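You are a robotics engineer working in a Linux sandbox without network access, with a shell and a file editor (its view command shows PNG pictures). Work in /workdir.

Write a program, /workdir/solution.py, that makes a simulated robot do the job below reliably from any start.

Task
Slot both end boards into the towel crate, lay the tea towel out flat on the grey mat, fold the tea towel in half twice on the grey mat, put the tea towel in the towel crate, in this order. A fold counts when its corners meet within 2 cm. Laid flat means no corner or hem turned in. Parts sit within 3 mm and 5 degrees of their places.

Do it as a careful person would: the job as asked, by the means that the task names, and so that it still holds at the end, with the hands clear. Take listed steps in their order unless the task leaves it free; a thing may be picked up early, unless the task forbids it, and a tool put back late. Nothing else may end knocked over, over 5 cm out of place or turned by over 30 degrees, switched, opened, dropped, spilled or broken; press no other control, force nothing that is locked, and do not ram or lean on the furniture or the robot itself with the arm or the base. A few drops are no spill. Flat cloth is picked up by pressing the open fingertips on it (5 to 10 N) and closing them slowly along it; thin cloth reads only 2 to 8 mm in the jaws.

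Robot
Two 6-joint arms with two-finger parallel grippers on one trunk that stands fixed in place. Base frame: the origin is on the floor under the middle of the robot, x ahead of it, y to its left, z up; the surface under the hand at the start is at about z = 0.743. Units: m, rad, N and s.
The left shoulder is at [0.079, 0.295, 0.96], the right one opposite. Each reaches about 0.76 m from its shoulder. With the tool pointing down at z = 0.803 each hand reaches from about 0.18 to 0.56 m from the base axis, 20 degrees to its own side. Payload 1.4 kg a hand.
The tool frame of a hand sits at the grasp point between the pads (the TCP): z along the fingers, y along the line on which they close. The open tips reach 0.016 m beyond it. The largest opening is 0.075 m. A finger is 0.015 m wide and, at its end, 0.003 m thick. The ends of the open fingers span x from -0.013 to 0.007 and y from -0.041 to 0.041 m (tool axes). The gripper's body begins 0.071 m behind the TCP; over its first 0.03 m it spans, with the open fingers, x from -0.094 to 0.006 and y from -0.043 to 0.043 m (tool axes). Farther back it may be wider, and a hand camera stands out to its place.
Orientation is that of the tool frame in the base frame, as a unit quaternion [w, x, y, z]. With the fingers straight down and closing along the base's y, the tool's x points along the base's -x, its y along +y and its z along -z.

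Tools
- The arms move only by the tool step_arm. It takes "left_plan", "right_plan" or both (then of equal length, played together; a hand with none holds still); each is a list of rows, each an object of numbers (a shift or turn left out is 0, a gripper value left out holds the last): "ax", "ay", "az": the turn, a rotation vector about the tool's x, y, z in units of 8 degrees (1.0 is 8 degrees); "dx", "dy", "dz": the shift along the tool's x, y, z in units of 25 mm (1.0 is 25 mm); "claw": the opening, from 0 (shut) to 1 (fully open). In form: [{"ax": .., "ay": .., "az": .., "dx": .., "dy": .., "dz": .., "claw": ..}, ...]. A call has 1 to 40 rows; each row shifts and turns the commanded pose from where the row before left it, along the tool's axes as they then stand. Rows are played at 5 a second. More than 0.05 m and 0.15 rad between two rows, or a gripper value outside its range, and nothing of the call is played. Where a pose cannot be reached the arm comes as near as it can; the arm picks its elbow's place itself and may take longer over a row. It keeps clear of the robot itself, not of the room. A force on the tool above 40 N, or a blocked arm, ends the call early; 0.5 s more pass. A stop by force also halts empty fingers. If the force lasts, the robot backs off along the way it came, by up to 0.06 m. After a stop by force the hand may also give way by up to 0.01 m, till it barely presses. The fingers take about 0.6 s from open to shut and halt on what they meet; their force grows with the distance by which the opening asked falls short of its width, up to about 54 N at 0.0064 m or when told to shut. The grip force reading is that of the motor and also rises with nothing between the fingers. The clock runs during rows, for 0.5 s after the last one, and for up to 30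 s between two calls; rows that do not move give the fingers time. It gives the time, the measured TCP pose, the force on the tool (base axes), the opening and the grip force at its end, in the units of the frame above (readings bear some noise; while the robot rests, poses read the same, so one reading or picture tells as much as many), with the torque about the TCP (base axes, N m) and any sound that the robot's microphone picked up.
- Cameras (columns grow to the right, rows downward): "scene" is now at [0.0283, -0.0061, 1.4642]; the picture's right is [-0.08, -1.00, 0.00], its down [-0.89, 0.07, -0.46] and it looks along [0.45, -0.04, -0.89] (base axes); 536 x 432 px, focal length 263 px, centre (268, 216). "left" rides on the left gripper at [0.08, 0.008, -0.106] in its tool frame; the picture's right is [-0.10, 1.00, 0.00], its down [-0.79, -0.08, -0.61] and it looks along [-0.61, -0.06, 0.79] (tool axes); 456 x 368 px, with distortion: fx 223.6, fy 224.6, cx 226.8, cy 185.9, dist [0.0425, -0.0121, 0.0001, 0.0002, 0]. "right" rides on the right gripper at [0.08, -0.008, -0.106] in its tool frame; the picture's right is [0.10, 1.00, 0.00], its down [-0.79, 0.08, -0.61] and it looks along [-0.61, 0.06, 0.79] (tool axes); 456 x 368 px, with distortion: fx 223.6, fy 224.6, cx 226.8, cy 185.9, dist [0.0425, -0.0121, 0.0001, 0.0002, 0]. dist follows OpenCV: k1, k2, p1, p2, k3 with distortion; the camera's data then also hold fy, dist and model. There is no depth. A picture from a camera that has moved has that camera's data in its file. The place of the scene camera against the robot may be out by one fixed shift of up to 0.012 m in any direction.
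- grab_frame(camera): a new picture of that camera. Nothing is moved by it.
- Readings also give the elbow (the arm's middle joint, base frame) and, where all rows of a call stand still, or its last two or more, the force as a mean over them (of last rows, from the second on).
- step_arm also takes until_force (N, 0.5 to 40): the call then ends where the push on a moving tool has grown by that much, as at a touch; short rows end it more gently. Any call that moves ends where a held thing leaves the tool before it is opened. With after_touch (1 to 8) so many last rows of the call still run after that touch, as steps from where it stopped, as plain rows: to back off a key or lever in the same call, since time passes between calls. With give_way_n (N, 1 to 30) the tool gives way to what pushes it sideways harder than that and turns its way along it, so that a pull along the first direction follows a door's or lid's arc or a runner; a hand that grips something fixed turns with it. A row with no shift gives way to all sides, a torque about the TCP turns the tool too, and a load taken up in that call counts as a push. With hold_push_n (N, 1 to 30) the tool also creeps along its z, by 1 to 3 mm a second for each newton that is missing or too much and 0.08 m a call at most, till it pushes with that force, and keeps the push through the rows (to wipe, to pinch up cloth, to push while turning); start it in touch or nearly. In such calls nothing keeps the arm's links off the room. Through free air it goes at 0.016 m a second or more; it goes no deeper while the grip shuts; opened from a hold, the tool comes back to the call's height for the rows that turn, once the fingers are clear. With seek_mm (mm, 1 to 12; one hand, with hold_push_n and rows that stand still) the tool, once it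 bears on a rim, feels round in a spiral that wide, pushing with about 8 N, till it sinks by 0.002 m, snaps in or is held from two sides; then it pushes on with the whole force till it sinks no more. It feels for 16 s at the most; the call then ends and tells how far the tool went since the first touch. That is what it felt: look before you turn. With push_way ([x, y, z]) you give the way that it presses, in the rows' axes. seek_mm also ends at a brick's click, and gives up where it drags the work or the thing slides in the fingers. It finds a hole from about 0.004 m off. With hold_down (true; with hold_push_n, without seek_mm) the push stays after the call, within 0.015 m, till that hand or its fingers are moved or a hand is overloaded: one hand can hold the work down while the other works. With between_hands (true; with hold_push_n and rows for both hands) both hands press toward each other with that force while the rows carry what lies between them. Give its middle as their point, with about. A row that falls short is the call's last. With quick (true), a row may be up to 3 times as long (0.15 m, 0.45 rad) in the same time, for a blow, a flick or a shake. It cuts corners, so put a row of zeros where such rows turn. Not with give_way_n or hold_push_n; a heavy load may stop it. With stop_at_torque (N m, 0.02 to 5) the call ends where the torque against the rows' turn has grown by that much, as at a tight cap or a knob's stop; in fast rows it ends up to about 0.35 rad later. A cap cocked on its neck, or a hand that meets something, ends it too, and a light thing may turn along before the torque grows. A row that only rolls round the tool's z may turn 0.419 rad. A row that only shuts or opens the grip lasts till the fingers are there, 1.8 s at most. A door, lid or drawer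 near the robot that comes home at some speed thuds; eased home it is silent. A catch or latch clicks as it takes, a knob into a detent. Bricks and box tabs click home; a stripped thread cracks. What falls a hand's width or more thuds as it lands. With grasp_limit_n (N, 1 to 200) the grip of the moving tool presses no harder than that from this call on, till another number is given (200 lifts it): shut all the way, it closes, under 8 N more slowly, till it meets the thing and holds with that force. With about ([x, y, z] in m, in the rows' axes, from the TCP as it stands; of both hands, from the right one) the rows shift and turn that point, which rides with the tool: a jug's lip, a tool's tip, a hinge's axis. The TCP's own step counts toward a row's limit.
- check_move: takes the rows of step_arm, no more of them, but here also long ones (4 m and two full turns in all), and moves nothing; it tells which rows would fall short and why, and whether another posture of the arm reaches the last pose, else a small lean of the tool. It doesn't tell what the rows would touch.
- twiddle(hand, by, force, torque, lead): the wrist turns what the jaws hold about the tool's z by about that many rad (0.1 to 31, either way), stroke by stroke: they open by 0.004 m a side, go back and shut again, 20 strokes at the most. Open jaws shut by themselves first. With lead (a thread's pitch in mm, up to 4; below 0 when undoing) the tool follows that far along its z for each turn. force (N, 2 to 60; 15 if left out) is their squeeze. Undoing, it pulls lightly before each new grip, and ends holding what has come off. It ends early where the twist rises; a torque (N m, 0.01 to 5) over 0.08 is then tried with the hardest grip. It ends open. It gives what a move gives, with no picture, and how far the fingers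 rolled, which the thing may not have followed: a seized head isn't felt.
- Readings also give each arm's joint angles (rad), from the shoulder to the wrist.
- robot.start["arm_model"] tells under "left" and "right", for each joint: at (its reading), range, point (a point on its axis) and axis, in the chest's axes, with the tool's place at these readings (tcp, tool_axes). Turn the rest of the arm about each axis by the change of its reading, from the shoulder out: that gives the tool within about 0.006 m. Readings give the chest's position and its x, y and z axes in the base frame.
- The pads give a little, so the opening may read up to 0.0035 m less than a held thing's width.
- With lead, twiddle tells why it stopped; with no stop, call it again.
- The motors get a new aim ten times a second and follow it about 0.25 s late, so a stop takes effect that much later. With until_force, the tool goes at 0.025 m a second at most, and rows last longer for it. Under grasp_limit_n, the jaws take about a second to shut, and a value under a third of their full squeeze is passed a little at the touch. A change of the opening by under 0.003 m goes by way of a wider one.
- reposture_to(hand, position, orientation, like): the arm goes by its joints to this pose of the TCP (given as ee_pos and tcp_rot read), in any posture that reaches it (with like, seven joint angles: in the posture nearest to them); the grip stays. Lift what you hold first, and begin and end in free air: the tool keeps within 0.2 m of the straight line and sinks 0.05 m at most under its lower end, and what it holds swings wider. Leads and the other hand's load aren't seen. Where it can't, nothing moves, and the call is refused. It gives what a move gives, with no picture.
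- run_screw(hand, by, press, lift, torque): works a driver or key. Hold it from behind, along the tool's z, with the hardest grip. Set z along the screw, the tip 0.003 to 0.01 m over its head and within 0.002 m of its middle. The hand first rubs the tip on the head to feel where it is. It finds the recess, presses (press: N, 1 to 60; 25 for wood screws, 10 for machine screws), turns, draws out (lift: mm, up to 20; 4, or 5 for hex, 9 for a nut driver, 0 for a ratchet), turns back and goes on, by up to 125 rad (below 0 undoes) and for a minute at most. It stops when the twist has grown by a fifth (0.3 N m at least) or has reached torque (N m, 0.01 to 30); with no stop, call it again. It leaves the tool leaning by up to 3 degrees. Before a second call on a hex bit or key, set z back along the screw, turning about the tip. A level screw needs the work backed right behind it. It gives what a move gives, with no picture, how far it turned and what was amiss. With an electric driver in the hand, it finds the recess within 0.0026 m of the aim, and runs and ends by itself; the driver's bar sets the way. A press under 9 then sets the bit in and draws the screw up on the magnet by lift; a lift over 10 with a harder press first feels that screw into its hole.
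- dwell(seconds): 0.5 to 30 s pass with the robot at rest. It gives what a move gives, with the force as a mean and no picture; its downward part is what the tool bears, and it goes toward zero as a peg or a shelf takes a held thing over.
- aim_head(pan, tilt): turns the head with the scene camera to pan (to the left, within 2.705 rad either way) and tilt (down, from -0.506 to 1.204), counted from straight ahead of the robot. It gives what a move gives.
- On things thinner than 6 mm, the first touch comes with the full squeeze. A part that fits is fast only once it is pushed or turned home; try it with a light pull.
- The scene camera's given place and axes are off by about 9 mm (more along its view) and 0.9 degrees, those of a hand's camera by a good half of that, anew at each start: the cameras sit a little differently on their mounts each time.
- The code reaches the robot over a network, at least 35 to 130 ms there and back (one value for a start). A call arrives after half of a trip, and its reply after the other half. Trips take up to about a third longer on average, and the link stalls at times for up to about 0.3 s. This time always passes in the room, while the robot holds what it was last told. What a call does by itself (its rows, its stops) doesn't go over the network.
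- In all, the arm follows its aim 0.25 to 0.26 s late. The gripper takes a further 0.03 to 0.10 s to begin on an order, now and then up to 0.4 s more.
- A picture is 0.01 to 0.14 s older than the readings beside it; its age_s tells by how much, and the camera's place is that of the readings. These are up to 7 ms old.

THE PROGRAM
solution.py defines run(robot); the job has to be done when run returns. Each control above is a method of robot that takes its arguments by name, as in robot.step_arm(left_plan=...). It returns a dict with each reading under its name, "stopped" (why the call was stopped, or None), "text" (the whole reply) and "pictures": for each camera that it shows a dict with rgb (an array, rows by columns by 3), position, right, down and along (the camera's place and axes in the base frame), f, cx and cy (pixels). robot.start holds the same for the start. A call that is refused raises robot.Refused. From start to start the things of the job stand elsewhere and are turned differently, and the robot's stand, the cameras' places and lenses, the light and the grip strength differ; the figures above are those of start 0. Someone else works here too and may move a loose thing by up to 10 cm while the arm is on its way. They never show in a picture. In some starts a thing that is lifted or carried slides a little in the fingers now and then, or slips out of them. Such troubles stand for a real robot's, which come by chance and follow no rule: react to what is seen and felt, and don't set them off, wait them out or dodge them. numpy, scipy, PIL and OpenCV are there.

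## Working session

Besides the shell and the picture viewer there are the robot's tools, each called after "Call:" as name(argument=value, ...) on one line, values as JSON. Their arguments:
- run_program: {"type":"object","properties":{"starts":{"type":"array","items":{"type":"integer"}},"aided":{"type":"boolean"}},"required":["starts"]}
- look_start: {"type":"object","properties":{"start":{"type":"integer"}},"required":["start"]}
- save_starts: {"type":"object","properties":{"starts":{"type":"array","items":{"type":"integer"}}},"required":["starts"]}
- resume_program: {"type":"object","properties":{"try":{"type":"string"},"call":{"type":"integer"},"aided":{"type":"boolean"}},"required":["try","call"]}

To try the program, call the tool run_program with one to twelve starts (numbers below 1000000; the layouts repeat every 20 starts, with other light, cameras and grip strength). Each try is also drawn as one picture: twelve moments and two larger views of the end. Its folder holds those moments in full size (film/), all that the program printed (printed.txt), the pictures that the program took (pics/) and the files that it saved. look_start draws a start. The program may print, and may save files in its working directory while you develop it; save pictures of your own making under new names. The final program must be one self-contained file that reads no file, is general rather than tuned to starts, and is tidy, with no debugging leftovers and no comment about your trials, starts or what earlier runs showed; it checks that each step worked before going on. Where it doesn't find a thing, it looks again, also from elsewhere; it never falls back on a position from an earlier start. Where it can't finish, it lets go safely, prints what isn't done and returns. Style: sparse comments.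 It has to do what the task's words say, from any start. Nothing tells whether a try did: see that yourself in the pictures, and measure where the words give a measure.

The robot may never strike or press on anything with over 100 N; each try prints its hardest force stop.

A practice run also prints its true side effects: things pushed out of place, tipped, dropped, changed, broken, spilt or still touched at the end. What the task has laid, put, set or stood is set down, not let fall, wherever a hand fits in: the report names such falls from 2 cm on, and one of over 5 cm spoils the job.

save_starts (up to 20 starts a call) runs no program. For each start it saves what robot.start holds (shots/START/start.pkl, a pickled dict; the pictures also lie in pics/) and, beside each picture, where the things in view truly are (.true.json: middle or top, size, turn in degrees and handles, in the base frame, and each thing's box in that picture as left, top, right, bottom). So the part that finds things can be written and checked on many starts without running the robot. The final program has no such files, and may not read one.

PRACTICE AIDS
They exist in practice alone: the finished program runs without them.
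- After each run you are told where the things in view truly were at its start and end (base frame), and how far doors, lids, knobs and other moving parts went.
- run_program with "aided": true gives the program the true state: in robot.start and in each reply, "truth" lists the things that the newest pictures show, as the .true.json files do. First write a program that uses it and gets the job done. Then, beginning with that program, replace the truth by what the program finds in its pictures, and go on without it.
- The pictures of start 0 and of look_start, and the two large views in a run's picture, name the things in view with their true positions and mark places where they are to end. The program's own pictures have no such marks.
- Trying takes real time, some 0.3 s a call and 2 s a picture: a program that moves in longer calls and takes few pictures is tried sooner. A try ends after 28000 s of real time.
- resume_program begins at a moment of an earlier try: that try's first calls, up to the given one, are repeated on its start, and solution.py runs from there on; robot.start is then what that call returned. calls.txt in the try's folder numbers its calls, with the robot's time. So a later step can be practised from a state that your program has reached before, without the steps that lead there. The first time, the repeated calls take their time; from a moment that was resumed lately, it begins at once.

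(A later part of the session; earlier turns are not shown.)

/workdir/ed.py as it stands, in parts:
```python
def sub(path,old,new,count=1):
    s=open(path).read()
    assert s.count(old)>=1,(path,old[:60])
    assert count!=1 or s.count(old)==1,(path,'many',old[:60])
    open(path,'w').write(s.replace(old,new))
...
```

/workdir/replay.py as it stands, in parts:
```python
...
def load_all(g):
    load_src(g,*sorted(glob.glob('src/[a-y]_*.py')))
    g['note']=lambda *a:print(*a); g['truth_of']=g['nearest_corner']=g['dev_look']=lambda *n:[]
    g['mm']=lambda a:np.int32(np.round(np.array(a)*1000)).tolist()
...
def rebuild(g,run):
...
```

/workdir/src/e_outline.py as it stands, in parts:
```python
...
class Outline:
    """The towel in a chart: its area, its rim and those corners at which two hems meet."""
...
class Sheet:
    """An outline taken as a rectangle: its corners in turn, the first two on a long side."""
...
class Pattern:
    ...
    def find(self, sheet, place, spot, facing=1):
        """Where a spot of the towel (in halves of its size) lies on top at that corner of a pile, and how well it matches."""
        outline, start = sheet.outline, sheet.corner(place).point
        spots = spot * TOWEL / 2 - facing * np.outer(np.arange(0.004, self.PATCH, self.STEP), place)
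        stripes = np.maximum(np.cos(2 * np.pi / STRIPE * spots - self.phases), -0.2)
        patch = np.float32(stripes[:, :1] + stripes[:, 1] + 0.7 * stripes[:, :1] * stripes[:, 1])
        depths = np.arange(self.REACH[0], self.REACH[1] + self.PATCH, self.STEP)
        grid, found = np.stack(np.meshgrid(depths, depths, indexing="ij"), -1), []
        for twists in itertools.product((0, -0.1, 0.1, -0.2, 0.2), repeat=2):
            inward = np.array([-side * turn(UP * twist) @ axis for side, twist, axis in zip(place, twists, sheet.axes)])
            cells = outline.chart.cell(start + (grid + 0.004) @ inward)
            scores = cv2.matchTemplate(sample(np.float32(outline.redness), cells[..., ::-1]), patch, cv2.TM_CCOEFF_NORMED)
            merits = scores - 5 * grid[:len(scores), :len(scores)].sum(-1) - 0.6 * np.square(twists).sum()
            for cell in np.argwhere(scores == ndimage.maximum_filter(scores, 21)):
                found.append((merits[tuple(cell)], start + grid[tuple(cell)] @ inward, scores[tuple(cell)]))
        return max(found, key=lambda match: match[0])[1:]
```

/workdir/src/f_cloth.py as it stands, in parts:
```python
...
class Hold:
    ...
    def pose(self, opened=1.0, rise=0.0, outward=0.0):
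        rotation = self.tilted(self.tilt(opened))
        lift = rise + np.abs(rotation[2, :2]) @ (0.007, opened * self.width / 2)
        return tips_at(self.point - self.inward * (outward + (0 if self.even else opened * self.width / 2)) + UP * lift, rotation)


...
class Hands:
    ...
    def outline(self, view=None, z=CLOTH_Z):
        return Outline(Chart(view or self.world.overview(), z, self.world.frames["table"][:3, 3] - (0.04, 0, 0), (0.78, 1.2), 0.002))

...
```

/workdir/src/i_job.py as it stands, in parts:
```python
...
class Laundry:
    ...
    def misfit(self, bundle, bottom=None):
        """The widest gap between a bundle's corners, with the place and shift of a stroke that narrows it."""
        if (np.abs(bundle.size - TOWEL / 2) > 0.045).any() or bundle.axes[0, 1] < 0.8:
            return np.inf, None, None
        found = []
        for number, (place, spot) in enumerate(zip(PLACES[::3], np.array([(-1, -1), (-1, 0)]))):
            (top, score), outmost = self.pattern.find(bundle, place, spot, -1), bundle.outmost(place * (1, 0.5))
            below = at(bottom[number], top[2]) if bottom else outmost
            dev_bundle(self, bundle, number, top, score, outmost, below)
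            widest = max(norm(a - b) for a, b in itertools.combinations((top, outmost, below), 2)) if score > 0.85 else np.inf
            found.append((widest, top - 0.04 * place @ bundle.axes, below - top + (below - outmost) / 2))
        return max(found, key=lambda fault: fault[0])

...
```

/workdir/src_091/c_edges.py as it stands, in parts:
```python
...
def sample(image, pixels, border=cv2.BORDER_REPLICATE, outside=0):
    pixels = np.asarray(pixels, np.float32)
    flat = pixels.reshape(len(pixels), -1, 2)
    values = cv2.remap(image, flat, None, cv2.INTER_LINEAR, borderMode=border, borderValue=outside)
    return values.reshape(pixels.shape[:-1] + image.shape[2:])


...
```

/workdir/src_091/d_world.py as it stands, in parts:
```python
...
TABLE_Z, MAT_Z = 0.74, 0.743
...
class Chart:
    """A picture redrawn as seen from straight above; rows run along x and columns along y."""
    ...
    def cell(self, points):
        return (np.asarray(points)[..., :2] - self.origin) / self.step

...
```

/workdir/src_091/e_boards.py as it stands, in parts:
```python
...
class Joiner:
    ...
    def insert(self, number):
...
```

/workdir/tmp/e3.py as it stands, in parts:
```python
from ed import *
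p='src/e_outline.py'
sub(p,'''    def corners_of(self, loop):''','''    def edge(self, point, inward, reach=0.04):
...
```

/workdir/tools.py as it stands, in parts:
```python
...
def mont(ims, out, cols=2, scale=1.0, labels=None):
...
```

```bash
cd /workdir && cat src/f_cloth.py
```

```text
# ---------------------------------------------------------------- handling cloth

PINCH = np.array([0.0, 0.0, TIP])
V = dict(slant=0.2, back=0.08, plough=0.004, past=-0.004, aside=-0.006, shift=0.008, arrive=0.018, retreat=0.0, inset=0.011, askew=0, taut=0.0, drag=0.016, pre=0.012, depth=0.056, pin=7.0, high=0.105, grip=200)


def tips_at(point, rotation):
    return pose(point - rotation @ PINCH, rotation)


def laying(way, *stops):
    """The offsets by which hanging cloth is laid along way; a stop is how far back and how high the hands are."""
    return [UP * rise - way * back for a, b in zip(stops, stops[1:]) for back, rise in np.linspace(a, b, 4)]


def skimming(way, depth, skim, drag=0.0):
    """Laying in which the hem of cloth that hangs that deep skims the ground first, so that it trails."""
    touch = depth - 0.03
    return laying(way, (drag + touch + 0.01 + skim, touch + 0.05), (drag + touch + 0.01, touch), (drag + 0.02, 0.025), (0.0, 0.018))


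def conveying(holds, middle, across, span):
    """The holds, moved so that the line between their marks gets that middle and heading, and set that far apart."""
    left, right = (at(holds[hand].mark.point, 0) for hand in HANDS)
    motion = pose(at(middle, 0), turn(UP * wrap(across - heading(left - right)))) @ pose(-(left + right) / 2)
    slack = span - norm(holds["left"].point - holds["right"].point)
    return {hand: hold.moved(shifted(motion, SIDE[hand] * slack / 2 * level(across))) for hand, hold in holds.items()}


class Hold:
    """A pinch that ends at point: one finger comes in along inward, or both evenly. It is aimed by mark, a point of the rim."""

    push, sweep = 11.0, np.zeros(3)

    def __init__(self, point, inward, width, mark=None, cost=0.0, even=False):
        self.point, self.inward, self.width, self.mark, self.cost = at(point, MAT_Z), inward, width, mark, cost
        self.even, self.sides, self.rotation, self.balls = even, (-1, 1), None, None

    def moved(self, motion):
        hold = copy.copy(self)
        hold.point, hold.inward, hold.rotation = apply(motion, self.point), motion[:3, :3] @ self.inward, motion[:3, :3] @ self.rotation
        hold.mark, hold.balls, hold.cost = None, None, 0.0
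        return hold

    def tilted(self, angle):
        return turn(angle * np.cross(self.inward, UP)) @ self.rotation

    def tilt(self, opened):
        return 0.0

    def awkward(self, outward, lean):
        return (lean - 0.1) ** 2

    def pose(self, opened=1.0, rise=0.0, outward=0.0):
        rotation = self.tilted(self.tilt(opened))
        lift = rise + np.abs(rotation[2, :2]) @ (0.007, opened * self.width / 2)
        return tips_at(self.point - self.inward * (outward + (0 if self.even else opened * self.width / 2)) + UP * lift, rotation)


class Scoop(Hold):
    """A pinch of all layers at an edge: the outer finger slides in on the ground, and the hand tilts to keep it there."""

    PLEAT, pile = 0.054, 0.0044

    def __init__(self, mark, depth, push, comb=0.0):
        super().__init__(mark.point + depth * mark.inward, mark.inward, depth + 0.008, mark)
        self.push, self.comb = push, comb

    def tilt(self, opened):
        return min(self.pile / (opened * self.width + 1e-6), 0.2)

    def awkward(self, outward, lean):
        return 5 * lean ** 2 + 4 * max(self.inward @ outward - 0.3, 0)


class Hands:
    """What the two hands can do with cloth."""

    def __init__(self, world):
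        self.world, self.body = world, world.body

    def tip(self, hand):
        return apply(self.body.tool(hand), PINCH)

    def holds(self, hand):
        return self.body.grips(hand)

    def outline(self, view=None, z=CLOTH_Z):
        return Outline(Chart(view or self.world.overview(), z, self.world.frames["table"][:3, 3] - (0.04, 0, 0), (0.78, 1.2), 0.002))

    def close_up(self, hand, point):
        return Outline(Chart(self.world.peek(hand), CLOTH_Z, point, 0.22, 0.001))

    def look_down(self, hand, point):
        """A picture from straight above a point, with the fingers higher than the crate."""
        body = self.body
        rotations = [downward(body.arms[hand].bearing(point) + roll, -0.42) for roll in np.linspace(-1.8, 1.8, 13)]
        options = [pose(at(point, MAT_Z + 0.24) - rotation @ self.world.mount[hand][:3, 3], rotation) for rotation in rotations]
        tool = max(options, key=lambda tool: min(body.room(hand, tool), 10 * body.off_trunk(hand, tool, OPENING), 0.2) - 0.1 * SIDE[hand] * tool[1, 2])
        body.travel({hand: body.in_reach(hand, tool, PINCH)}, width=OPENING)
        return self.world.peek(hand)

    def eased(self, hand, tool):
        """A pose with the fingertips where they are, turned and leaned till the arm can take it."""
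        point = apply(tool, PINCH)
        roll = wrap(heading(-tool[:3, 0]) - self.body.arms[hand].bearing(point))
        for limit in (2.1, 1.9, 1.7, 1.4):
            turned = tips_at(point, turn(UP * (np.clip(roll, -limit, limit) - roll)) @ tool[:3, :3])
            if abs(self.body.arms[hand].joints(turned)[5]) < 1.9:
                break
        return self.body.in_reach(hand, turned, PINCH)

    def spaced(self, tools):
        """Reachable poses with the fingertips where they are, the hands leaning apart as far as they must."""
        options, points = [], {hand: apply(tool, PINCH) for hand, tool in tools.items()}
        for lean in np.arange(0, min(1.0, 0.01 + 6 * min(max(point[2] - MAT_Z, 0) for point in points.values())), 0.12):
            poses = {}
            for hand, point in points.items():
                swing = np.cross(unit(points.get(OTHER[hand], point) - point), UP)
                poses[hand] = self.eased(hand, tips_at(point, turn(lean * swing) @ tools[hand][:3, :3]))
            options.append((self.body.between_arms({hand: [tool] for hand, tool in poses.items()}), poses))
            if len(tools) < 2 or options[-1][0] > 0.022:
                break
        return max(options, key=lambda option: option[0])[1]

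    def paths(self, stops):
        stops = [self.spaced(tools) for tools in stops]
        return {hand: [tools[hand] for tools in stops] for hand in stops[0]}

    def posed(self, hand, holds):
        """The ways in which the hand can take these holds."""
        arm, drift, able = self.body.arms[hand], self.body.drift[hand], []
        for hold, side, lean in itertools.product(holds, (-1, 1), np.radians(range(-20, 41, 5))):
            option = copy.copy(hold)
            option.sides, option.rotation = (side,), downward(heading(hold.inward) + side * np.pi / 2, lean)
            if side not in hold.sides or arm.room(option.pose()) < 0:
                continue
            told = drift.told(option.pose())
            reach = min(arm.room(shifted(told, UP * 0.04)), arm.room(drift.told(shifted(option.pose(0, 0.02), hold.sweep))))
            if reach < 0.04:
                continue
            room = min(min(arm.off_trunk(shifted(told, on - UP * 0.015), hold.width), self.world.off_things(shifted(option.pose(), on), hold.width))
                       for on in np.unique([0 * hold.sweep, hold.sweep], axis=0))
            if room > 0.004:
                option.balls = arm.balls(option.pose(0.5), hold.width)
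                option.cost += 30 * max(0.02 - room, 0) + 2 * max(0.15 - reach, 0) + 0.03 * arm.joints(told)[5] ** 2
                option.cost += hold.awkward(level(arm.bearing(hold.point)), lean)
                able.append(option)
        return able

    def choose(self, holds):
        """The cheapest hold for each hand that keeps the arms apart, and the cost; None if there is none."""
        able = {hand: options if options and options[0].balls is not None else self.posed(hand, options) for hand, options in holds.items()}
        if not all(able.values()):
            return None, np.inf
        balls = [np.array([hold.balls for hold in able[hand]] if hand in able else
                          [self.body.arms[hand].balls(self.body.tool(hand), self.body.width(hand))]) for hand in HANDS]
        left, right = (np.array([hold.cost for hold in able[hand]] if hand in able else [0.0]) for hand in HANDS)
        room = apart(balls[0][:, None], balls[1][None])
        cost = np.where(room > 0.012, left[:, None] + right[None] + 30 * np.maximum(0.03 - room, 0), np.inf)
        best = dict(zip(HANDS, np.unravel_index(cost.argmin(), cost.shape)))
        return ({hand: able[hand][best[hand]] for hand in able} if np.isfinite(cost.min()) else None), cost.min()

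    def chosen(self, holds):
        holds, _ = self.choose(holds)
        if holds is None:
            raise Failed("the towel is out of reach")
        return holds

    def aim(self, hand, hold):
        """Sets a hold right by a look from close by."""
        outline, mark = self.close_up(hand, hold.point), hold.mark
        corners = [corner for corner in outline.corners if norm(corner.point - mark.point) < 0.025 and corner.inward @ mark.inward > 0.8]
        if mark.quality > 0 and corners:
            shift = corners[0].point - mark.point
        elif outline.clear[tuple(np.int32(outline.chart.cell(mark.point)))]:
            shift = outline.edge(outline.nearest(mark.point), mark.inward, 0.03).point - mark.point
            shift -= mark.inward * min(shift @ mark.inward + 0.012, 0)
        else:
            shift = np.zeros(3)
        hold.point, hold.mark = hold.point + at(shift, 0), Corner(mark.point + shift, mark.inward, mark.quality)

    def approach(self, holds):
        """Brings the fingertips just over their holds; returns by how much each hand's command must be set off."""
        body = self.body
        above = self.spaced({hand: hold.pose(rise=0.05) for hand, hold in holds.items()})
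        if all(gap(body.tool(hand), above[hand])[0] < 0.07 and gap(body.tool(hand), above[hand])[1] < 0.4 for hand in holds):
            body.follow({hand: [tool] for hand, tool in above.items()}, width=OPENING)
        else:
            body.travel(above, width=OPENING)
        for hand, hold in holds.items():
            if hold.mark:
                self.aim(hand, hold)
        body.follow({hand: [hold.pose(rise=0.02)] for hand, hold in holds.items()}, 0.07, width={hand: hold.width for hand, hold in holds.items()})
        return {hand: -0.7 * body.astray(hand) for hand in holds}

    def pinch(self, holds, tries=3):
        """Presses the open fingertips on the cloth, shuts them and lifts a little; a hand that gets none tries wider."""
        body, tracks = self.body, {}
        for hand, offset in self.approach(holds).items():
            hold, sink = holds[hand], body.sink(hand, holds[hand].push)
            steps = [(1, rise) for rise in (0.008, 0, -sink / 2, -sink, -sink, -sink)]
            steps += [(share, -sink) for share in (*np.linspace(1, 0, 11)[1:], 0)] + [(0, rise) for rise in (-sink / 2, 0.005, 0.02)]
            tracks[hand] = [(shifted(hold.pose(share, rise), offset), share * hold.width) for share, rise in steps]
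        body.step(tracks, grasp_limit_n=V['grip'])
        note('pinch', {h: (mm(v.point[:2]), round(np.degrees(heading(v.inward))), round(v.width, 3), v.mark and round(float(v.mark.quality), 2), nearest_corner(self.world, (v.mark or v).point), body.width(h)) for h, v in holds.items()})
        missed = {hand: hold for hand, hold in holds.items() if body.width(hand) < 0.0013}
        if missed and tries > 1:
            body.jaws(dict.fromkeys(missed, 0.04))
            for hold in missed.values():
                wider = min(0.012, OPENING - hold.width)
                hold.point = hold.point + hold.inward * wider * (not hold.even) + (hold.mark or hold).inward * 0.003
                hold.width += wider
            self.pinch(missed, tries - 1)
        self.check(holds)

    def gather(self, hand, hold):
        """Slides the outer finger in while the inner one stands: the command must run ahead of the soft arm for that."""
        body = self.body
        offset, low = self.approach({hand: hold})[hand], -body.sink(hand, hold.push)

        def play(*steps):
            body.step({hand: [(shifted(hold.pose(opened, rise, -lead), offset), opened * hold.width) for opened, rise, lead in steps]}, grasp_limit_n=200)
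            behind = (apply(hold.pose(steps[-1][0]), PINCH) - self.tip(hand)) @ hold.inward
            note('gather', np.round(steps[-1], 3), 'behind', mm(behind), mm(self.tip(hand)[2]), body.width(hand), body.force(hand))
            return behind

        lead, hold.pile = -0.003 - hold.comb, 0.001 if hold.comb else Scoop.pile
        behind = start = play(*((1, rise, lead) for rise in (0.008, 0, low, low)))
        while behind > min(start - 0.002 - hold.comb, 0.002) and lead < 0.04:
            lead += max(0.004, 0.7 * behind)
            behind = play((1, low, lead))
        hold.pile = Scoop.pile
        for stage in np.linspace(0.92, 0.3, 9).reshape(3, 3):
            lead += 0.7 * play(*((opened, low, lead) for opened in stage))
        play((0.2, low, 0.8 * lead), (0.1, low, 0.6 * lead), (0, low, 0.4 * lead), (0, low, 0.4 * lead), (0, 0.005, 0.008), (0, 0.02, 0.008))
        self.check([hand])

    def scoop(self, hand, hold):
        """Takes up all layers at an edge: where one stays on the ground, the rest is put back and it is tried again."""
        body = self.body
        for _ in range(4):
            self.gather(hand, hold)
            body.move(hand, self.eased(hand, hold.pose(0, 0.035, -0.01)), speed=0.08)
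            outline = self.close_up(hand, hold.mark.point)
            offsets = (outline.chart.points - hold.mark.point) @ np.array([hold.inward, np.cross(UP, hold.inward)]).T
            place = (np.abs(offsets - (0.009, 0)) < (0.007, 0.015)).all(-1) & outline.chart.seen
            note('scooped', place.sum(), (place & outline.mask).sum())
            if (place & outline.mask).sum() < 0.3 * place.sum():
                return
            body.step({hand: [(hold.pose(*step), step[0] * hold.width) for step in
                              ((0, 0.03, 0.012), (0, 0.01, 0.02), (0, 0.004, 0.025), (0.4, 0.004, 0.025), (0.4, 0.004, 0.035), (0.4, 0.03, 0.035))]})
        raise Failed("a layer of the towel stays behind")

    def check(self, hands):
        for hand in hands:
            if not self.holds(hand):
                raise Failed(f"the {hand} hand holds no cloth")

    def carry(self, lines, rotations, speed=0.18):
        """Leads the fingertips through lists of points while the hands turn evenly to their rotations."""
        body, stops = self.body, list(zip(*lines.values()))
        turns = {hand: (body.aim(hand), pose((0, 0, 0), rotations[hand])) for hand in lines}
        body.follow(self.paths([{hand: tips_at(np.array(point), blend(*turns[hand], count / len(stops))[:3, :3]) for hand, point in zip(lines, points)}
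                                for count, points in enumerate(stops, 1)]), speed=speed)
        self.check(lines)

    def span(self):
        return norm(self.tip("left") - self.tip("right"))

    def swing(self, ends, rotations, speed=0.18):
        """Carries cloth to these points, rising before it travels, without stretching it between the hands."""
        starts = {hand: self.tip(hand) for hand in ends}
        first, last = (sum(points.values()) / len(points) for points in (starts, ends))
        lines = {}
        for hand in ends:
            a, b = starts[hand] - first, ends[hand] - last
            lines[hand] = [first + (last - first) * share ** np.array([1.5, 1.5, 1])
                           + np.interp(share, (0, 1), (norm(a), norm(b))) * level(heading(a) + share * wrap(heading(b) - heading(a)))
                           for share in np.linspace(0, 1, 8)[1:]]
        self.carry(lines, rotations, speed)

    def lay(self, goals, line):
        rotations = {hand: goal.rotation for hand, goal in goals.items()}
        self.swing({hand: goal.point + line[0] + UP * 0.02 for hand, goal in goals.items()}, rotations)
        self.carry({hand: goal.point + line for hand, goal in goals.items()}, rotations, 0.12)

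    def tauten(self, step=0.012):
        """Draws the hands apart till the cloth between them is taut; returns its span."""
        body, way = self.body, unit(self.tip("left") - self.tip("right"))
        for _ in range(20):
            body.step({hand: [(shifted(body.aim(hand), SIDE[hand] * step * way), None)] for hand in HANDS})
            self.check(HANDS)
            lag = (body.astray("right") - body.astray("left")) @ way
            if lag > 0.011 or self.span() > norm(TOWEL):
                break
        body.step({hand: [(shifted(body.aim(hand), -SIDE[hand] * (lag / 2 + 0.004) * way), None)] for hand in HANDS})
        note('taut', lag, self.span())
        return self.span()

    def rise(self, hands, by=0.06):
        body = self.body
        body.follow(self.paths([{hand: shifted(body.aim(hand), UP * by) for hand in hands}]), speed=0.12)

    def let_go(self, hands):
        self.body.jaws(dict.fromkeys(hands, 0.045))
        self.rise(hands)

    def unpinch(self, holds, way):
        """Sets pinched corners down and draws their pleats out again."""
        tracks = {}
        for hand, hold in holds.items():
            low = -self.body.sink(hand, 6)
            steps = [(0, 0.01, -0.006)] * (V['arrive'] < 0.02) + [(0, 0.003, -0.014), (0, low / 2, -0.016), (0, low, -0.016), (0, low, -0.016)]
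            steps += [(share, low, -0.016) for share in np.linspace(0, 1, 6)[1:]]
            steps += [(1, low, outward) for outward in (*np.linspace(-0.008, V['drag'], 5), V['drag'])] + [(1, 0.005, V['drag']), (1, 0.02, V['drag'])]
            settle = [(0.02 + V['retreat'] * share, V['inset'] * share, 0.005 + (V['arrive'] - 0.005) * (1 - share)) for share in (0.25, 0.5, 0.75, 1, 1)]
            settle += list(np.linspace(settle[-1], (0.005, 0.005, 0.005), 4)[1:])
            tracks[hand] = [(self.eased(hand, shifted(hold.pose(0, rise), -back * way - (0, SIDE[hand] * inset, 0))), 0) for back, inset, rise in settle * (V['arrive'] > 0.02)]
            tracks[hand] += [(hold.pose(*step), step[0] * hold.width) for step in steps]
        self.body.step(tracks)
        self.rise(holds, 0.045)

    def leave_crease(self, holds, way):
        """Sets a pinched crease down and tips it over along way."""
        steps = [(0.008, 0, None), (0.004, 0, None), (0.004, 0, 0.012), (0.004, 0, 0.024), (0.006, 0, 0.024)]
        steps += [(0.009, on, None) for on in (0.01, 0.02, 0.03, 0.03)] + [(0.03, 0.03, None)]
        self.body.step({hand: [(self.eased(hand, shifted(hold.pose(0, rise), way * on)), width) for rise, on, width in steps]
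                        for hand, hold in holds.items()})
        self.rise(holds, 0.045)

    def unroll(self, hand, rotation, hem, corners, pile):
        """Sets turned-over hems down, ploughs their pleat open with the rear finger and pats them flat, there and at the corner."""
        body, way = self.body, -hem.inward
        rear = -np.sign(rotation[:, 1] @ way) * np.array([0, 0.5, 0])
        back, clear, low = Scoop.PLEAT, pile + V['plough'], -body.sink(hand, 2)
        steps = [(hem.point, back, pile + rise, width) for rise, width in
                 ((0.004, 0), (0, 0), (0, 0.012), (0, 0.024), (0.001, 0.048), *[(V['plough'], 0.07)] * 3)]
        steps += [(hem.point, short, clear, 0.036 + 0.6 * short) for short in np.linspace(back - 0.005, 0.005, 9)]
        press = [(0.005, clear), (0.003, low), (0.003, low), (0.003, clear), (0.01, 0.035)]
        steps += [(hem.point, short, rise, 0.036) for short, rise in press]
        for corner in corners:
            aside = corner + 0.014 * unit(hem.point - corner)
            steps += [(aside + inside * (hem.point - aside), short, rise, 0.036) for inside, short, rise in
                      ((0.7, 0.05, 0.035), (0.7, 0.06, clear), (0.45, 0.06, clear), (0.2, 0.052, clear), (0, 0.04, clear), (0, 0.028, clear), (0, 0.016, clear))]
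            steps += [(aside, short, rise, 0.036) for short, rise in press]
        track = []
        for place, short, rise, width in (*steps, (aside, 0.03, 0.065, 0.036)):
            finger = PINCH + rear * width
            tool = pose(place + UP * rise - short * way - rotation @ finger, rotation)
            track.append((shifted(body.in_reach(hand, tool, finger), -0.7 * body.astray(hand)), width))
        body.step({hand: track})

    def stroke(self, hand, point, shift):
        """Draws the uppermost layer at a point along by shift, with the fingertips resting lightly on it."""
        body = self.body
        holds = [Hold(point, level(angle), 0.015, even=True) for angle in np.arange(6) * np.pi / 6]
        for hold in holds:
            hold.point[2], hold.sweep = point[2] - 0.001, shift
        hold = self.chosen({hand: holds})[hand]
        offset, low = self.approach({hand: hold})[hand], -body.sink(hand, 2)
        body.step({hand: [(shifted(hold.pose(1, rise), offset), None) for rise in (0.008, 0, low, low)]})
        start, way = self.tip(hand), unit(shift)
        lead, missing = norm(shift) + 0.004, norm(shift)
        while missing > 0.002 and lead < norm(shift) + 0.04:
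            body.move(hand, self.eased(hand, shifted(hold.pose(1, low), offset + lead * way)), speed=0.05)
            missing = norm(shift) - (self.tip(hand) - start) @ way
            lead += max(missing, 0.004)
        here = body.tool(hand)
        note('stroke', hand, mm(point[:2]), mm(shift[:2]), mm(self.tip(hand) - start), mm(lead), body.force(hand))
        body.step({hand: [(self.eased(hand, shifted(here, UP * rise)), None) for rise in (low, 0.01, 0.025, 0.045, 0.06)]})
```

```bash
cd /workdir && sed -i 's/L,b,w,goto=rebuild(globals(),run); La=/L,b,w,goto=rebuild(globals(),run); goto(100,False); La=/' tmp/t86.py && ./py tmp/t86.py | tr -d ','
```

```text
113 471 S  top [8 8] 0.97 out [11 2] err [-1 5] [[2 -8] [7 -6] [11 -5]]  top [8 7] 0.96 out [9 16] [227 174] => 19.0
113 495 A  top [-17 12] 0.86 out [0 0] err [3 -9] [[0 -6] [-3 -3] [-18 15]]  top [-2 23] 0.89 out [0 0] [223 179] => 23.0
114 238 S  top [-3 0] 0.97 out [2 -3] err [1 2] [[4 4] [6 -3] [-2 -1]]  top [-5 0] 0.97 out [0 2] [225 166] => 7.0
114 260 A  top [-21 1] 0.91 out [0 0] err [5 -3] [[-5 4] [-6 -5] [-21 3]]  top [-12 -1] 0.90 out [0 0] [227 165] => 22.0
114 383 S  top [-11 -5] 0.96 out [0 -3] err [0 -1] [[3 5] [2 1] [-9 0]]  top [-3 -1] 0.95 out [0 -1] [224 168] => 12.0
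114 408 A  top [-22 5] 0.92 out [0 0] err [2 -6] [[-4 3] [-7 0] [-25 7]]  top [-9 1] 0.90 out [0 0] [226 163] => 23.0
115 286 S  top [7 7] 0.97 out [5 5] err [3 2] [[3 -2] [17 -9] [9 2]]  top [4 9] 0.89 out [9 14] [229 173] => 17.0
115 311 A  top [-15 9] 0.90 out [0 0] err [4 -10] [[4 -2] [7 -8] [-9 8]]  top [-4 0] 0.90 out [0 0] [227 165] => 17.0
116 245 S  top [-6 -34] 0.96 out [22 -35] err [-31 4] [[15 -29] [20 -21] [23 -27]]  top [6 -12] 0.96 out [5 -4] [229 185] => 41.0
118 309 S  top [-25 -12] 0.86 out [1 -8] err [-24 8] [[21 -9] [27 -17] [19 -29]]  top [6 10] 0.82 out [4 7] [227 172] => inf
119 240 S  top [-10 -3] 0.96 out [-5 0] err [1 -3] [[3 5] [2 -3] [-7 2]]  top [-8 -1] 0.98 out [-1 7] [223 170] => 11.0
119 262 A  top [-28 -1] 0.91 out [0 0] err [-1 -4] [[0 4] [-13 -6] [-27 4]]  top [-22 -5] 0.90 out [0 0] [228 163] => 28.0
120 347 S  top [-16 -8] 0.96 out [-2 -6] err [3 1] [[18 11] [6 2] [-1 6]]  top [-21 -2] 0.96 out [2 7] [231 181] => 24.0
120 373 A  top [9 7] 0.78 out [0 0] err [39 4] [[-1 3] [-15 -7] [-27 3]]  top [8 3] 0.79 out [0 0] [229 167] => inf
122 319 S  top [-5 -18] 0.97 out [-2 -5] err [0 -4] [[1 5] [-4 -10] [-4 -8]]  top [-14 -11] 0.97 out [-1 -2] [225 171] => 18.0
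122 342 A  top [-22 -11] 0.92 out [0 0] err [1 -7] [[-2 4] [-14 -12] [-25 -3]]  top [-23 -9] 0.88 out [0 0] [232 168] => 25.0
122 448 S  top [20 -10] 0.97 out [20 -11] err [1 -3] [[0 7] [19 0] [17 3]]  top [15 -6] 0.98 out [16 -3] [226 172] => 23.0
122 473 A  top [0 -6] 0.91 out [0 0] err [1 -8] [[2 4] [18 -1] [18 1]]  top [-1 -7] 0.90 out [0 0] [225 160] => 7.0
```

```bash
cd /workdir && cat > tmp/e.py <<'E'
from ed import *
sub('src/e_outline.py','''            scores = cv2.matchTemplate(sample(np.float32(outline.redness), cells[..., ::-1]), patch, cv2.TM_CCOEFF_NORMED)
            merits = scores - 5 * grid[:len(scores), :len(scores)].sum(-1) - 0.6 * np.square(twists).sum()
''','''            redness = cv2.GaussianBlur(sample(np.float32(outline.redness), cells[..., ::-1]), (0, 0), 2)
            scores = cv2.matchTemplate(redness, patch, cv2.TM_CCOEFF_NORMED)
            merits = scores - 5 * np.abs(grid[:len(scores), :len(scores)]).sum(-1) - 0.6 * np.square(twists).sum()
''')
E
python3 -c "import sys;sys.path.insert(0,'.');exec(open('tmp/e.py').read())"; ./py tmp/t86.py | tr -d ','; cat tmp/t85.py | head -30
```

```text
113 471 S  top [10 7] 0.96 out [11 2] err [1 4] [[2 -8] [7 -6] [11 -5]]  top [6 7] 0.95 out [9 16] [227 174] => 19.0
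113 495 A  top [-18 -10] 0.93 out [0 0] err [1 -32] [[0 -6] [-3 -3] [-18 15]]  top [-5 23] 0.93 out [0 0] [223 179] => 23.0
114 238 S  top [-3 0] 0.97 out [2 -3] err [1 2] [[4 4] [6 -3] [-2 -1]]  top [-5 0] 0.98 out [0 2] [225 166] => 7.0
114 260 A  top [-21 1] 0.95 out [0 0] err [5 -3] [[-5 4] [-6 -5] [-21 3]]  top [-12 -1] 0.95 out [0 0] [227 165] => 22.0
114 383 S  top [-11 -6] 0.97 out [0 -4] err [0 -1] [[3 5] [2 1] [-9 0]]  top [-3 -1] 0.96 out [0 -1] [224 168] => 13.0
114 408 A  top [-22 3] 0.95 out [0 0] err [2 -8] [[-4 3] [-7 0] [-25 7]]  top [-9 1] 0.94 out [0 0] [226 163] => 23.0
115 286 S  top [7 7] 0.98 out [7 5] err [1 2] [[3 -2] [17 -9] [9 2]]  top [-22 6] 0.97 out [9 14] [229 173] => 33.0
115 311 A  top [-15 9] 0.94 out [0 0] err [4 -10] [[4 -2] [7 -8] [-9 8]]  top [-4 0] 0.95 out [0 0] [227 165] => 17.0
116 245 S  top [-4 -33] 0.96 out [24 -34] err [-31 4] [[15 -29] [20 -21] [23 -27]]  top [6 -12] 0.96 out [5 -4] [229 185] => 41.0
118 309 S  top [0 -20] 0.79 out [3 -8] err [-1 1] [[21 -9] [27 -17] [19 -29]]  top [4 8] 0.84 out [4 7] [227 172] => inf
119 240 S  top [-8 -3] 0.96 out [-2 0] err [1 -3] [[3 5] [2 -3] [-7 2]]  top [-5 1] 0.98 out [-1 7] [223 170] => 9.0
119 262 A  top [-28 -1] 0.95 out [0 0] err [-1 -4] [[0 4] [-13 -6] [-27 4]]  top [-22 -2] 0.95 out [0 0] [228 163] => 28.0
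120 347 S  top [-16 -8] 0.96 out [-2 -6] err [3 1] [[18 11] [6 2] [-1 6]]  top [-21 -1] 0.96 out [2 7] [231 181] => 24.0
120 373 A  top [9 7] 0.83 out [0 0] err [39 4] [[-1 3] [-15 -7] [-27 3]]  top [8 3] 0.83 out [0 0] [229 167] => inf
122 319 S  top [-5 -18] 0.97 out [-2 -5] err [0 -4] [[1 5] [-4 -10] [-4 -8]]  top [-14 -8] 0.96 out [-1 -2] [225 171] => 18.0
122 342 A  top [-22 -11] 0.95 out [0 0] err [1 -7] [[-2 4] [-14 -12] [-25 -3]]  top [-26 -8] 0.94 out [0 0] [232 168] => 27.0
122 448 S  top [18 -8] 0.97 out [18 -8] err [1 -3] [[0 7] [19 0] [17 3]]  top [15 -6] 0.98 out [16 -3] [226 172] => 20.0
122 473 A  top [0 -6] 0.96 out [0 0] err [1 -8] [[2 4] [18 -1] [18 1]]  top [-1 -8] 0.95 out [0 0] [225 160] => 8.0
from replay import *
import re
load_all(globals()); note=lambda *a:None
S=[]
for run in sorted(glob.glob('runs/091_*')+glob.glob('runs/052_*')):
    run=run[5:]
    if run.endswith('121'): continue
    txt=open('runs/'+run+'/out.txt').read()
    fl=[int(m[1]) for m in re.finditer(r'\[(\d+) \d+s\] FLAT',txt)]
    if not fl: continue
    L,b,w,goto=rebuild(globals(),run)
    def T(i):
        m=w.frames['mat']; h=heading(m[:3,0]); F=m@pose([0,0,0],turn(UP*(wrap(h,np.pi/2)-h)))@pose([-.445,.07,-.74])
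        for n,kw,o in L[:i+1][::-1]:
            for t in o.get('truth',[]):
                if t['name']=='tea towel': return apply(F,t['own_corners'])
    H=Hands(w)
    for a,z in zip(fl,fl[1:]+[len(L)]):
        v0=goto(a); sh=Sheet(H.outline(v0)); P=Pattern(sh); idx=[int((T(a)@(p@sh.axes)).argmax()) for p in PLACES]; k=0
        for i in range(a+1,z):
            if L[i][0]!='grab_frame' or L[i][1]['camera']!='scene': continue
            v=goto(i)
            try: sh=Sheet(H.outline(v,MAT_Z+.004))
            except Failed: continue
            if not sh.measures(TOWEL*(1,.5),.04):
                if k: break
                continue
            c=T(i)[idx]; S.append(dict(run=run,i=i,k=k,sheet=sh,P=P,c=c)); k+=1
rows=[]
for s in S:
```

```bash
cd /workdir && cat > tmp/t87.py <<'E'
from replay import *
load_all(globals()); note=lambda *a:None
ims=[];labs=[]
for run,i in (('091_start120',373),('091_start113',495),('091_start119',262),('091_start122',342)):
    L,b,w,goto=rebuild(globals(),run); v=goto(i)
    sh=Sheet(Outline(Chart(v,MAT_Z+.012,v.pose[:3,3]-(.03,.05,0),.36,.001)))
    o=sh.outline; im=np.uint8(np.clip(o.chart.rgb,0,255)).copy()
    for l in o.loops: im[tuple(l.T)]=(0,255,0)
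    for k in sh.corners:
        c=np.int32(o.chart.cell(k.point)); cv2.circle(im,(int(c[1]),int(c[0])),3,(0,0,255),1)
    ims.append(im); labs.append(run[-3:]+str([round(k.quality,1) for k in sh.corners]))
mont(ims,'tmp/v.png',2,1.6,labs)
E
./py tmp/t87.py
```

```text
(no output)
```

View /workdir/tmp/v.png

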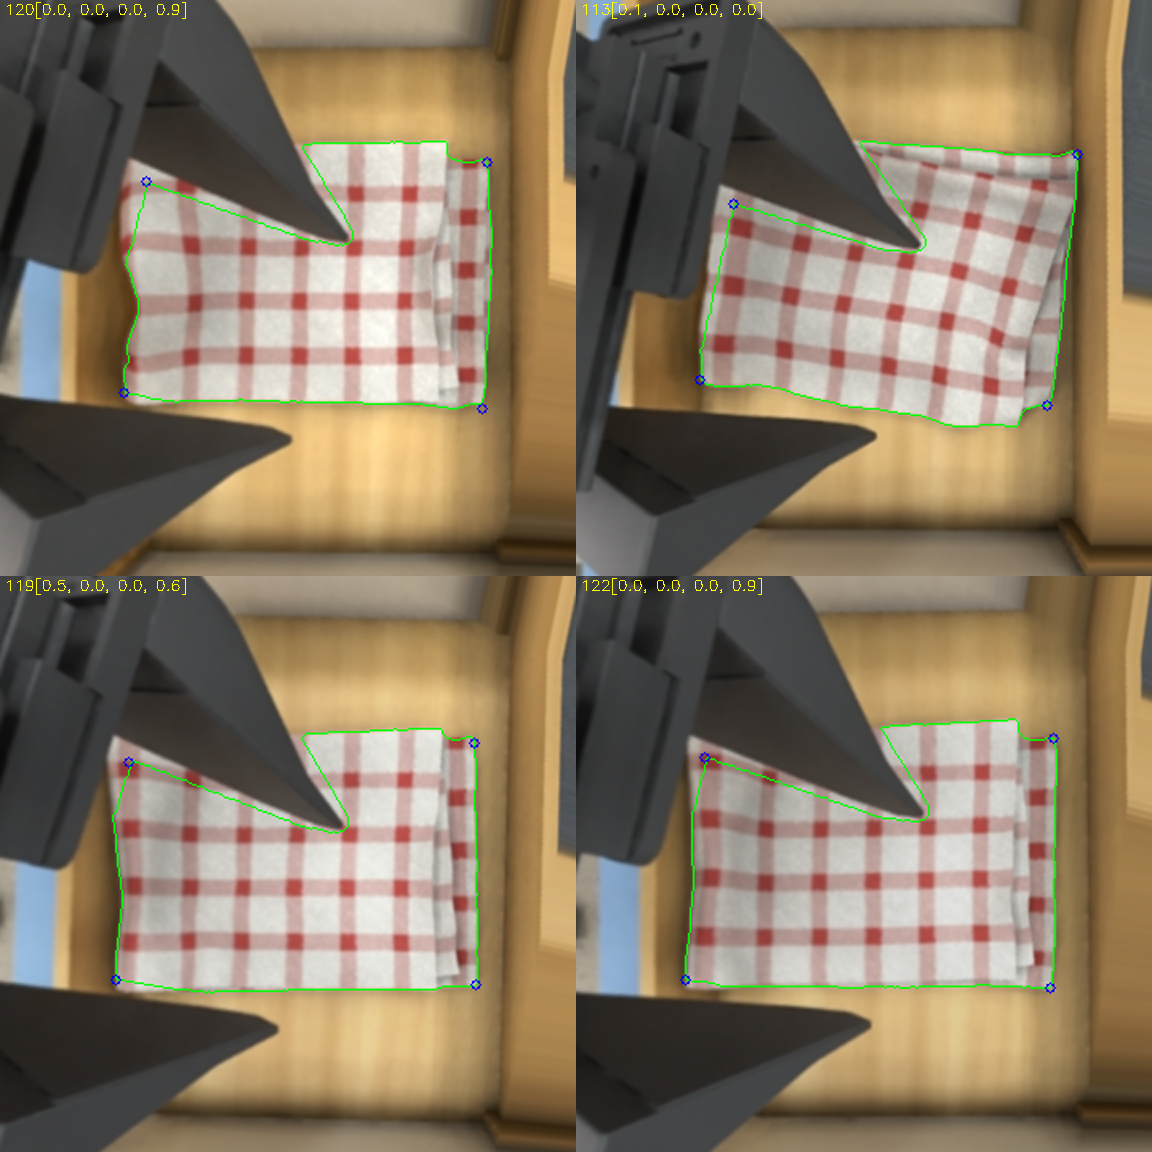

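```bash
cd /workdir && cat > tmp/e.py <<'E'
from ed import *
sub('src/e_outline.py','''            redness = cv2.GaussianBlur(sample(np.float32(outline.redness), cells[..., ::-1]), (0, 0), 2)
            scores = cv2.matchTemplate(redness, patch, cv2.TM_CCOEFF_NORMED)
            merits = scores - 5 * np.abs(grid[:len(scores), :len(scores)]).sum(-1) - 0.6 * np.square(twists).sum()
''','''            redness, bare = (sample(np.float32(values), cells[..., ::-1]) for values in (outline.redness, ~outline.mask))
            scores = cv2.matchTemplate(redness, patch, cv2.TM_CCOEFF_NORMED)
            beside = cv2.matchTemplate(bare, np.ones_like(patch), cv2.TM_CCORR) / patch.size
            merits = scores - 3 * beside - 5 * grid[:len(scores), :len(scores)].sum(-1) - 0.6 * np.square(twists).sum()
''')
sub('src/i_job.py','if score > 0.85 else np.inf','if score > 0.8 else np.inf')
E
python3 -c "import sys;sys.path.insert(0,'.');exec(open('tmp/e.py').read())"; ./py tmp/t86.py | tr -d ','; ./py tmp/t85.py | tail -45
```

```text
113 471 S  top [8 8] 0.97 out [11 2] err [-1 5] [[2 -8] [7 -6] [11 -5]]  top [8 7] 0.96 out [9 16] [227 174] => 19.0
113 495 A  top [-17 12] 0.86 out [0 0] err [3 -9] [[0 -6] [-3 -3] [-18 15]]  top [-2 23] 0.89 out [0 0] [223 179] => 23.0
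114 238 S  top [-3 0] 0.97 out [2 -3] err [1 2] [[4 4] [6 -3] [-2 -1]]  top [-5 0] 0.97 out [0 2] [225 166] => 7.0
114 260 A  top [-21 1] 0.91 out [0 0] err [5 -3] [[-5 4] [-6 -5] [-21 3]]  top [-12 -1] 0.90 out [0 0] [227 165] => 22.0
114 383 S  top [-11 -5] 0.96 out [0 -3] err [0 -1] [[3 5] [2 1] [-9 0]]  top [-3 -1] 0.95 out [0 -1] [224 168] => 12.0
114 408 A  top [-22 5] 0.92 out [0 0] err [2 -6] [[-4 3] [-7 0] [-25 7]]  top [-9 1] 0.90 out [0 0] [226 163] => 23.0
115 286 S  top [7 7] 0.97 out [5 5] err [3 2] [[3 -2] [17 -9] [9 2]]  top [4 9] 0.89 out [9 14] [229 173] => 17.0
115 311 A  top [-15 9] 0.90 out [0 0] err [4 -10] [[4 -2] [7 -8] [-9 8]]  top [-4 0] 0.90 out [0 0] [227 165] => 17.0
116 245 S  top [-4 -33] 0.96 out [24 -34] err [-31 4] [[15 -29] [20 -21] [23 -27]]  top [6 -12] 0.96 out [5 -4] [229 185] => 41.0
118 309 S  top [-25 -12] 0.86 out [1 -8] err [-24 8] [[21 -9] [27 -17] [19 -29]]  top [6 10] 0.82 out [4 7] [227 172] => 28.0
119 240 S  top [-10 -3] 0.96 out [-5 0] err [1 -3] [[3 5] [2 -3] [-7 2]]  top [-8 -1] 0.98 out [-1 7] [223 170] => 11.0
119 262 A  top [-28 -1] 0.91 out [0 0] err [-1 -4] [[0 4] [-13 -6] [-27 4]]  top [-22 -5] 0.90 out [0 0] [228 163] => 28.0
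120 347 S  top [-16 -8] 0.96 out [-2 -6] err [3 1] [[18 11] [6 2] [-1 6]]  top [-21 -2] 0.96 out [2 7] [231 181] => 24.0
120 373 A  top [-27 -5] 0.89 out [0 0] err [2 -7] [[-1 3] [-15 -7] [-27 3]]  top [-28 -8] 0.89 out [0 0] [229 167] => 29.0
122 319 S  top [-5 -18] 0.97 out [-2 -5] err [0 -4] [[1 5] [-4 -10] [-4 -8]]  top [-14 -11] 0.97 out [-1 -2] [225 171] => 18.0
122 342 A  top [-22 -11] 0.92 out [0 0] err [1 -7] [[-2 4] [-14 -12] [-25 -3]]  top [-23 -9] 0.88 out [0 0] [232 168] => 25.0
122 448 S  top [20 -10] 0.97 out [20 -11] err [1 -3] [[0 7] [19 0] [17 3]]  top [15 -6] 0.98 out [16 -3] [226 172] => 23.0
122 473 A  top [0 -6] 0.91 out [0 0] err [1 -8] [[2 4] [18 -1] [18 1]]  top [-1 -7] 0.90 out [0 0] [225 160] => 7.0
6 52_102 301 0 [[-2,-3],[3,5]] seen [[-1,7],[1,5]] 0.95 [437,439,163,162] [164,164] q [8,8,6,9]
6 52_108 274 0 [[3,-5],[-2,-3]] seen [[2,2],[0,3]] 0.97 [435,441,160,158] [161,161] q [8,9,6,8]
6 52_107 204 0 [[6,-3],[-3,2]] seen [[4,1],[-6,0]] 0.96 [435,442,163,155] [161,160] q [7,7,5,8]
7 91_114 364 0 [[-3,-4],[7,-1]] seen [[0,3],[0,5]] 0.95 [440,439,160,158] [162,158] q [8,7,3,9]
7 91_114 219 0 [[-3,-5],[7,0]] seen [[1,8],[1,5]] 0.97 [442,439,157,160] [161,161] q [8,9,6,8]
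7 91_115 266 3 [[-3,2],[6,4]] seen [[-3,5],[3,5]] 0.96 [440,438,165,162] [165,165] q [8,8,7,8]
7 91_122 427 0 [[-1,-7],[-2,2]] seen [[2,-3],[-1,1]] 0.97 [436,440,158,157] [160,161] q [8,8,8,7]
8 52_110 397 0 [[-4,-8],[1,-1]] seen [[1,4],[0,0]] 0.97 [438,442,157,165] [162,162] q [9,8,8,8]
10 52_111 396 0 [[-3,-10],[3,1]] seen [[0,4],[1,0]] 0.96 [437,440,161,160] [163,166] q [7,7,7,9]
10 91_123 242 1 [[5,9],[3,7]] seen [[3,15],[22,4]] 0.96 [424,431,165,141] [157,162] q [7,9,5,0]
11 52_101 488 0 [[3,-1],[-9,-6]] seen [[3,-2],[6,7]] 0.96 [437,450,171,155] [163,166] q [8,6,6,8]
11 52_100 254 0 [[6,1],[-10,-5]] seen [[7,1],[0,6]] 0.96 [436,445,166,149] [159,161] q [7,7,5,7]
11 91_120 532 1 [[11,0],[-1,3]] seen [[8,7],[-2,13]] 0.97 [435,438,166,163] [164,163] q [6,9,3,7]
12 52_101 497 1 [[5,-2],[-9,-8]] seen [[4,1],[1,3]] 0.97 [438,446,162,154] [162,163] q [7,9,8,8]
15 91_113 450 2 [[0,7],[11,10]] seen [[-1,13],[3,2]] 0.96 [444,433,161,165] [164,161] q [8,8,6,8]
20 52_104 216 0 [[9,-18],[-6,-4]] seen [[1,1],[-4,6]] 0.97 [433,436,162,154] [155,159] q [4,6,8,9]
20 52_111 514 0 [[9,-18],[-9,-1]] seen [[-2,2],[-2,6]] 0.96 [436,436,163,157] [159,161] q [0,8,8,6]
20 91_118 270 1 [[-12,16],[16,0]] seen [[16,12],[10,-1]] 0.95 [432,432,155,160] [162,164] q [0,5,6,8]
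20 91_120 327 2 [[-17,-11],[4,4]] seen [[0,1],[3,5]] 0.93 [436,441,168,163] [165,165] q [5,8,7,8]
21 52_103 214 0 [[9,-19],[-7,-3]] seen [[-3,3],[-1,5]] 0.98 [429,437,159,159] [158,157] q [1,9,1,6]
22 91_113 436 1 [[0,8],[11,20]] seen [[0,12],[3,17]] 0.96 [445,435,162,164] [160,159] q [8,8,3,6]
23 91_112 478 1 [[-3,14],[20,13]] seen [[-3,18],[4,3]] 0.93 [437,427,164,157] [159,161] q [4,9,7,7]
23 91_112 486 2 [[10,11],[20,13]] seen [[9,14],[5,3]] 0.94 [439,429,163,163] [159,161] q [8,9,7,5]
23 91_112 494 3 [[11,8],[20,13]] seen [[15,13],[5,3]] 0.94 [439,432,164,166] [159,161] q [9,9,7,4]
24 91_118 289 3 [[-22,11],[18,-10]] seen [[-4,-1],[-4,4]] 0.95 [430,429,157,147] [164,161] q [1,0,7,8]
26 91_115 258 2 [[-9,24],[6,4]] seen [[-5,24],[2,3]] 0.95 [444,433,166,154] [161,165] q [2,8,7,6]
28 91_120 518 0 [[15,-1],[-17,23]] seen [[12,3],[-7,18]] 0.95 [434,443,158,150] [164,156] q [5,1,2,6]
30 91_120 313 1 [[-28,11],[14,7]] seen [[6,20],[13,4]] 0.91 [439,424,163,163] [162,165] q [0,8,7,7]
30 91_112 470 0 [[-14,27],[20,12]] seen [[-9,32],[6,3]] 0.93 [432,430,165,175] [161,161] q [0,9,6,6]
31 91_123 230 0 [[-9,30],[12,-3]] seen [[-3,-1],[12,0]] 0.92 [433,435,160,178] [166,161] q [2,4,6,4]
31 91_118 277 2 [[-23,11],[29,-12]] seen [[-2,-2],[20,-8]] 0.94 [422,450,142,147] [162,159] q [1,0,6,7]
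32 91_118 258 0 [[-16,28],[16,6]] seen [[17,19],[13,0]] 0.93 [428,433,153,157] [161,165] q [0,6,8,5]
33 91_116 225 0 [[-11,31],[10,-4]] seen [[0,-3],[8,0]] 0.92 [434,431,161,173] [162,159] q [2,8,5,8]
34 52_107 341 0 [[-14,-5],[32,-13]] seen [[-5,0],[-4,-3]] 0.97 [434,431,159,162] [159,167] q [7,0,4,4]
34 91_112 272 0 [[-2,34],[-6,24]] seen [[4,-5],[29,-8]] 0.96 [430,435,171,173] [170,168] q [8,5,1,8]
34 91_115 459 0 [[10,32],[-9,33]] seen [[-2,-1],[-3,-1]] 0.93 [431,434,178,165] [172,175] q [8,4,4,7]
35 91_120 300 0 [[-31,17],[16,6]] seen [[8,21],[12,1]] 0.86 [434,426,163,169] [163,164] q [0,9,8,8]
38 91_113 422 0 [[-6,28],[13,36]] seen [[-8,39],[6,21]] 0.94 [435,437,161,182] [174,167] q [6,6,8,7]
40 91_113 235 0 [[15,32],[-14,38]] seen [[-3,-4],[-4,-8]] 0.80 [430,435,169,167] [170,172] q [7,0,1,3]
44 52_109 350 0 [[-9,0],[-5,-44]] seen [[-1,-1],[-4,-1]] 0.97 [431,434,172,156] [157,171] q [7,5,7,7]
47 91_115 244 1 [[-21,42],[18,2]] seen [[10,40],[18,-2]] 0.97 [445,435,159,174] [170,165] q [1,6,6,6]
52 91_115 230 0 [[-23,46],[18,1]] seen [[11,43],[14,-4]] 0.96 [437,431,158,176] [174,165] q [2,6,7,5]
56 52_111 308 0 [[20,-52],[-25,-1]] seen [[2,-1],[-2,6]] 0.94 [431,438,165,156] [166,160] q [7,8,4,6]
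64 52_102 462 0 [[8,-36],[-41,-49]] seen [[-3,4],[-4,3]] 0.95 [422,430,162,171] [171,161] q [6,5,3,3]
[[0.7, -1.3], [1.2, -1.4], [-1.1, 0.4], [0.8, -0.8], [0.4, 1.0], [1.2, -0.6], [1.1, -1.0], [-1.2, -1.6], [1.0, -1.1], [1.0, -1.3], [-1.7, -1.2], [0.9, 0.5], [1.2, -1.3], [0.8, -1.4], [0.7, 0.3], [1.2, -0.9], [0.7, 0.6], [1.1, -1.0], [1.8, -1.2], [1.7, 0.8], [1.1, -1.4], [0.8, 0.8], [1.0, 1.2], [0.8, 0.6], [1.0, 0.7], [0.5, -0.6], [1.0, -1.2], [0.6, 1.1], [0.7, 0.9], [0.9, 0.5], [1.3, -0.3], [0.9, 0.6], [-0.9, -1.3], [1.1, -0.9]]
```

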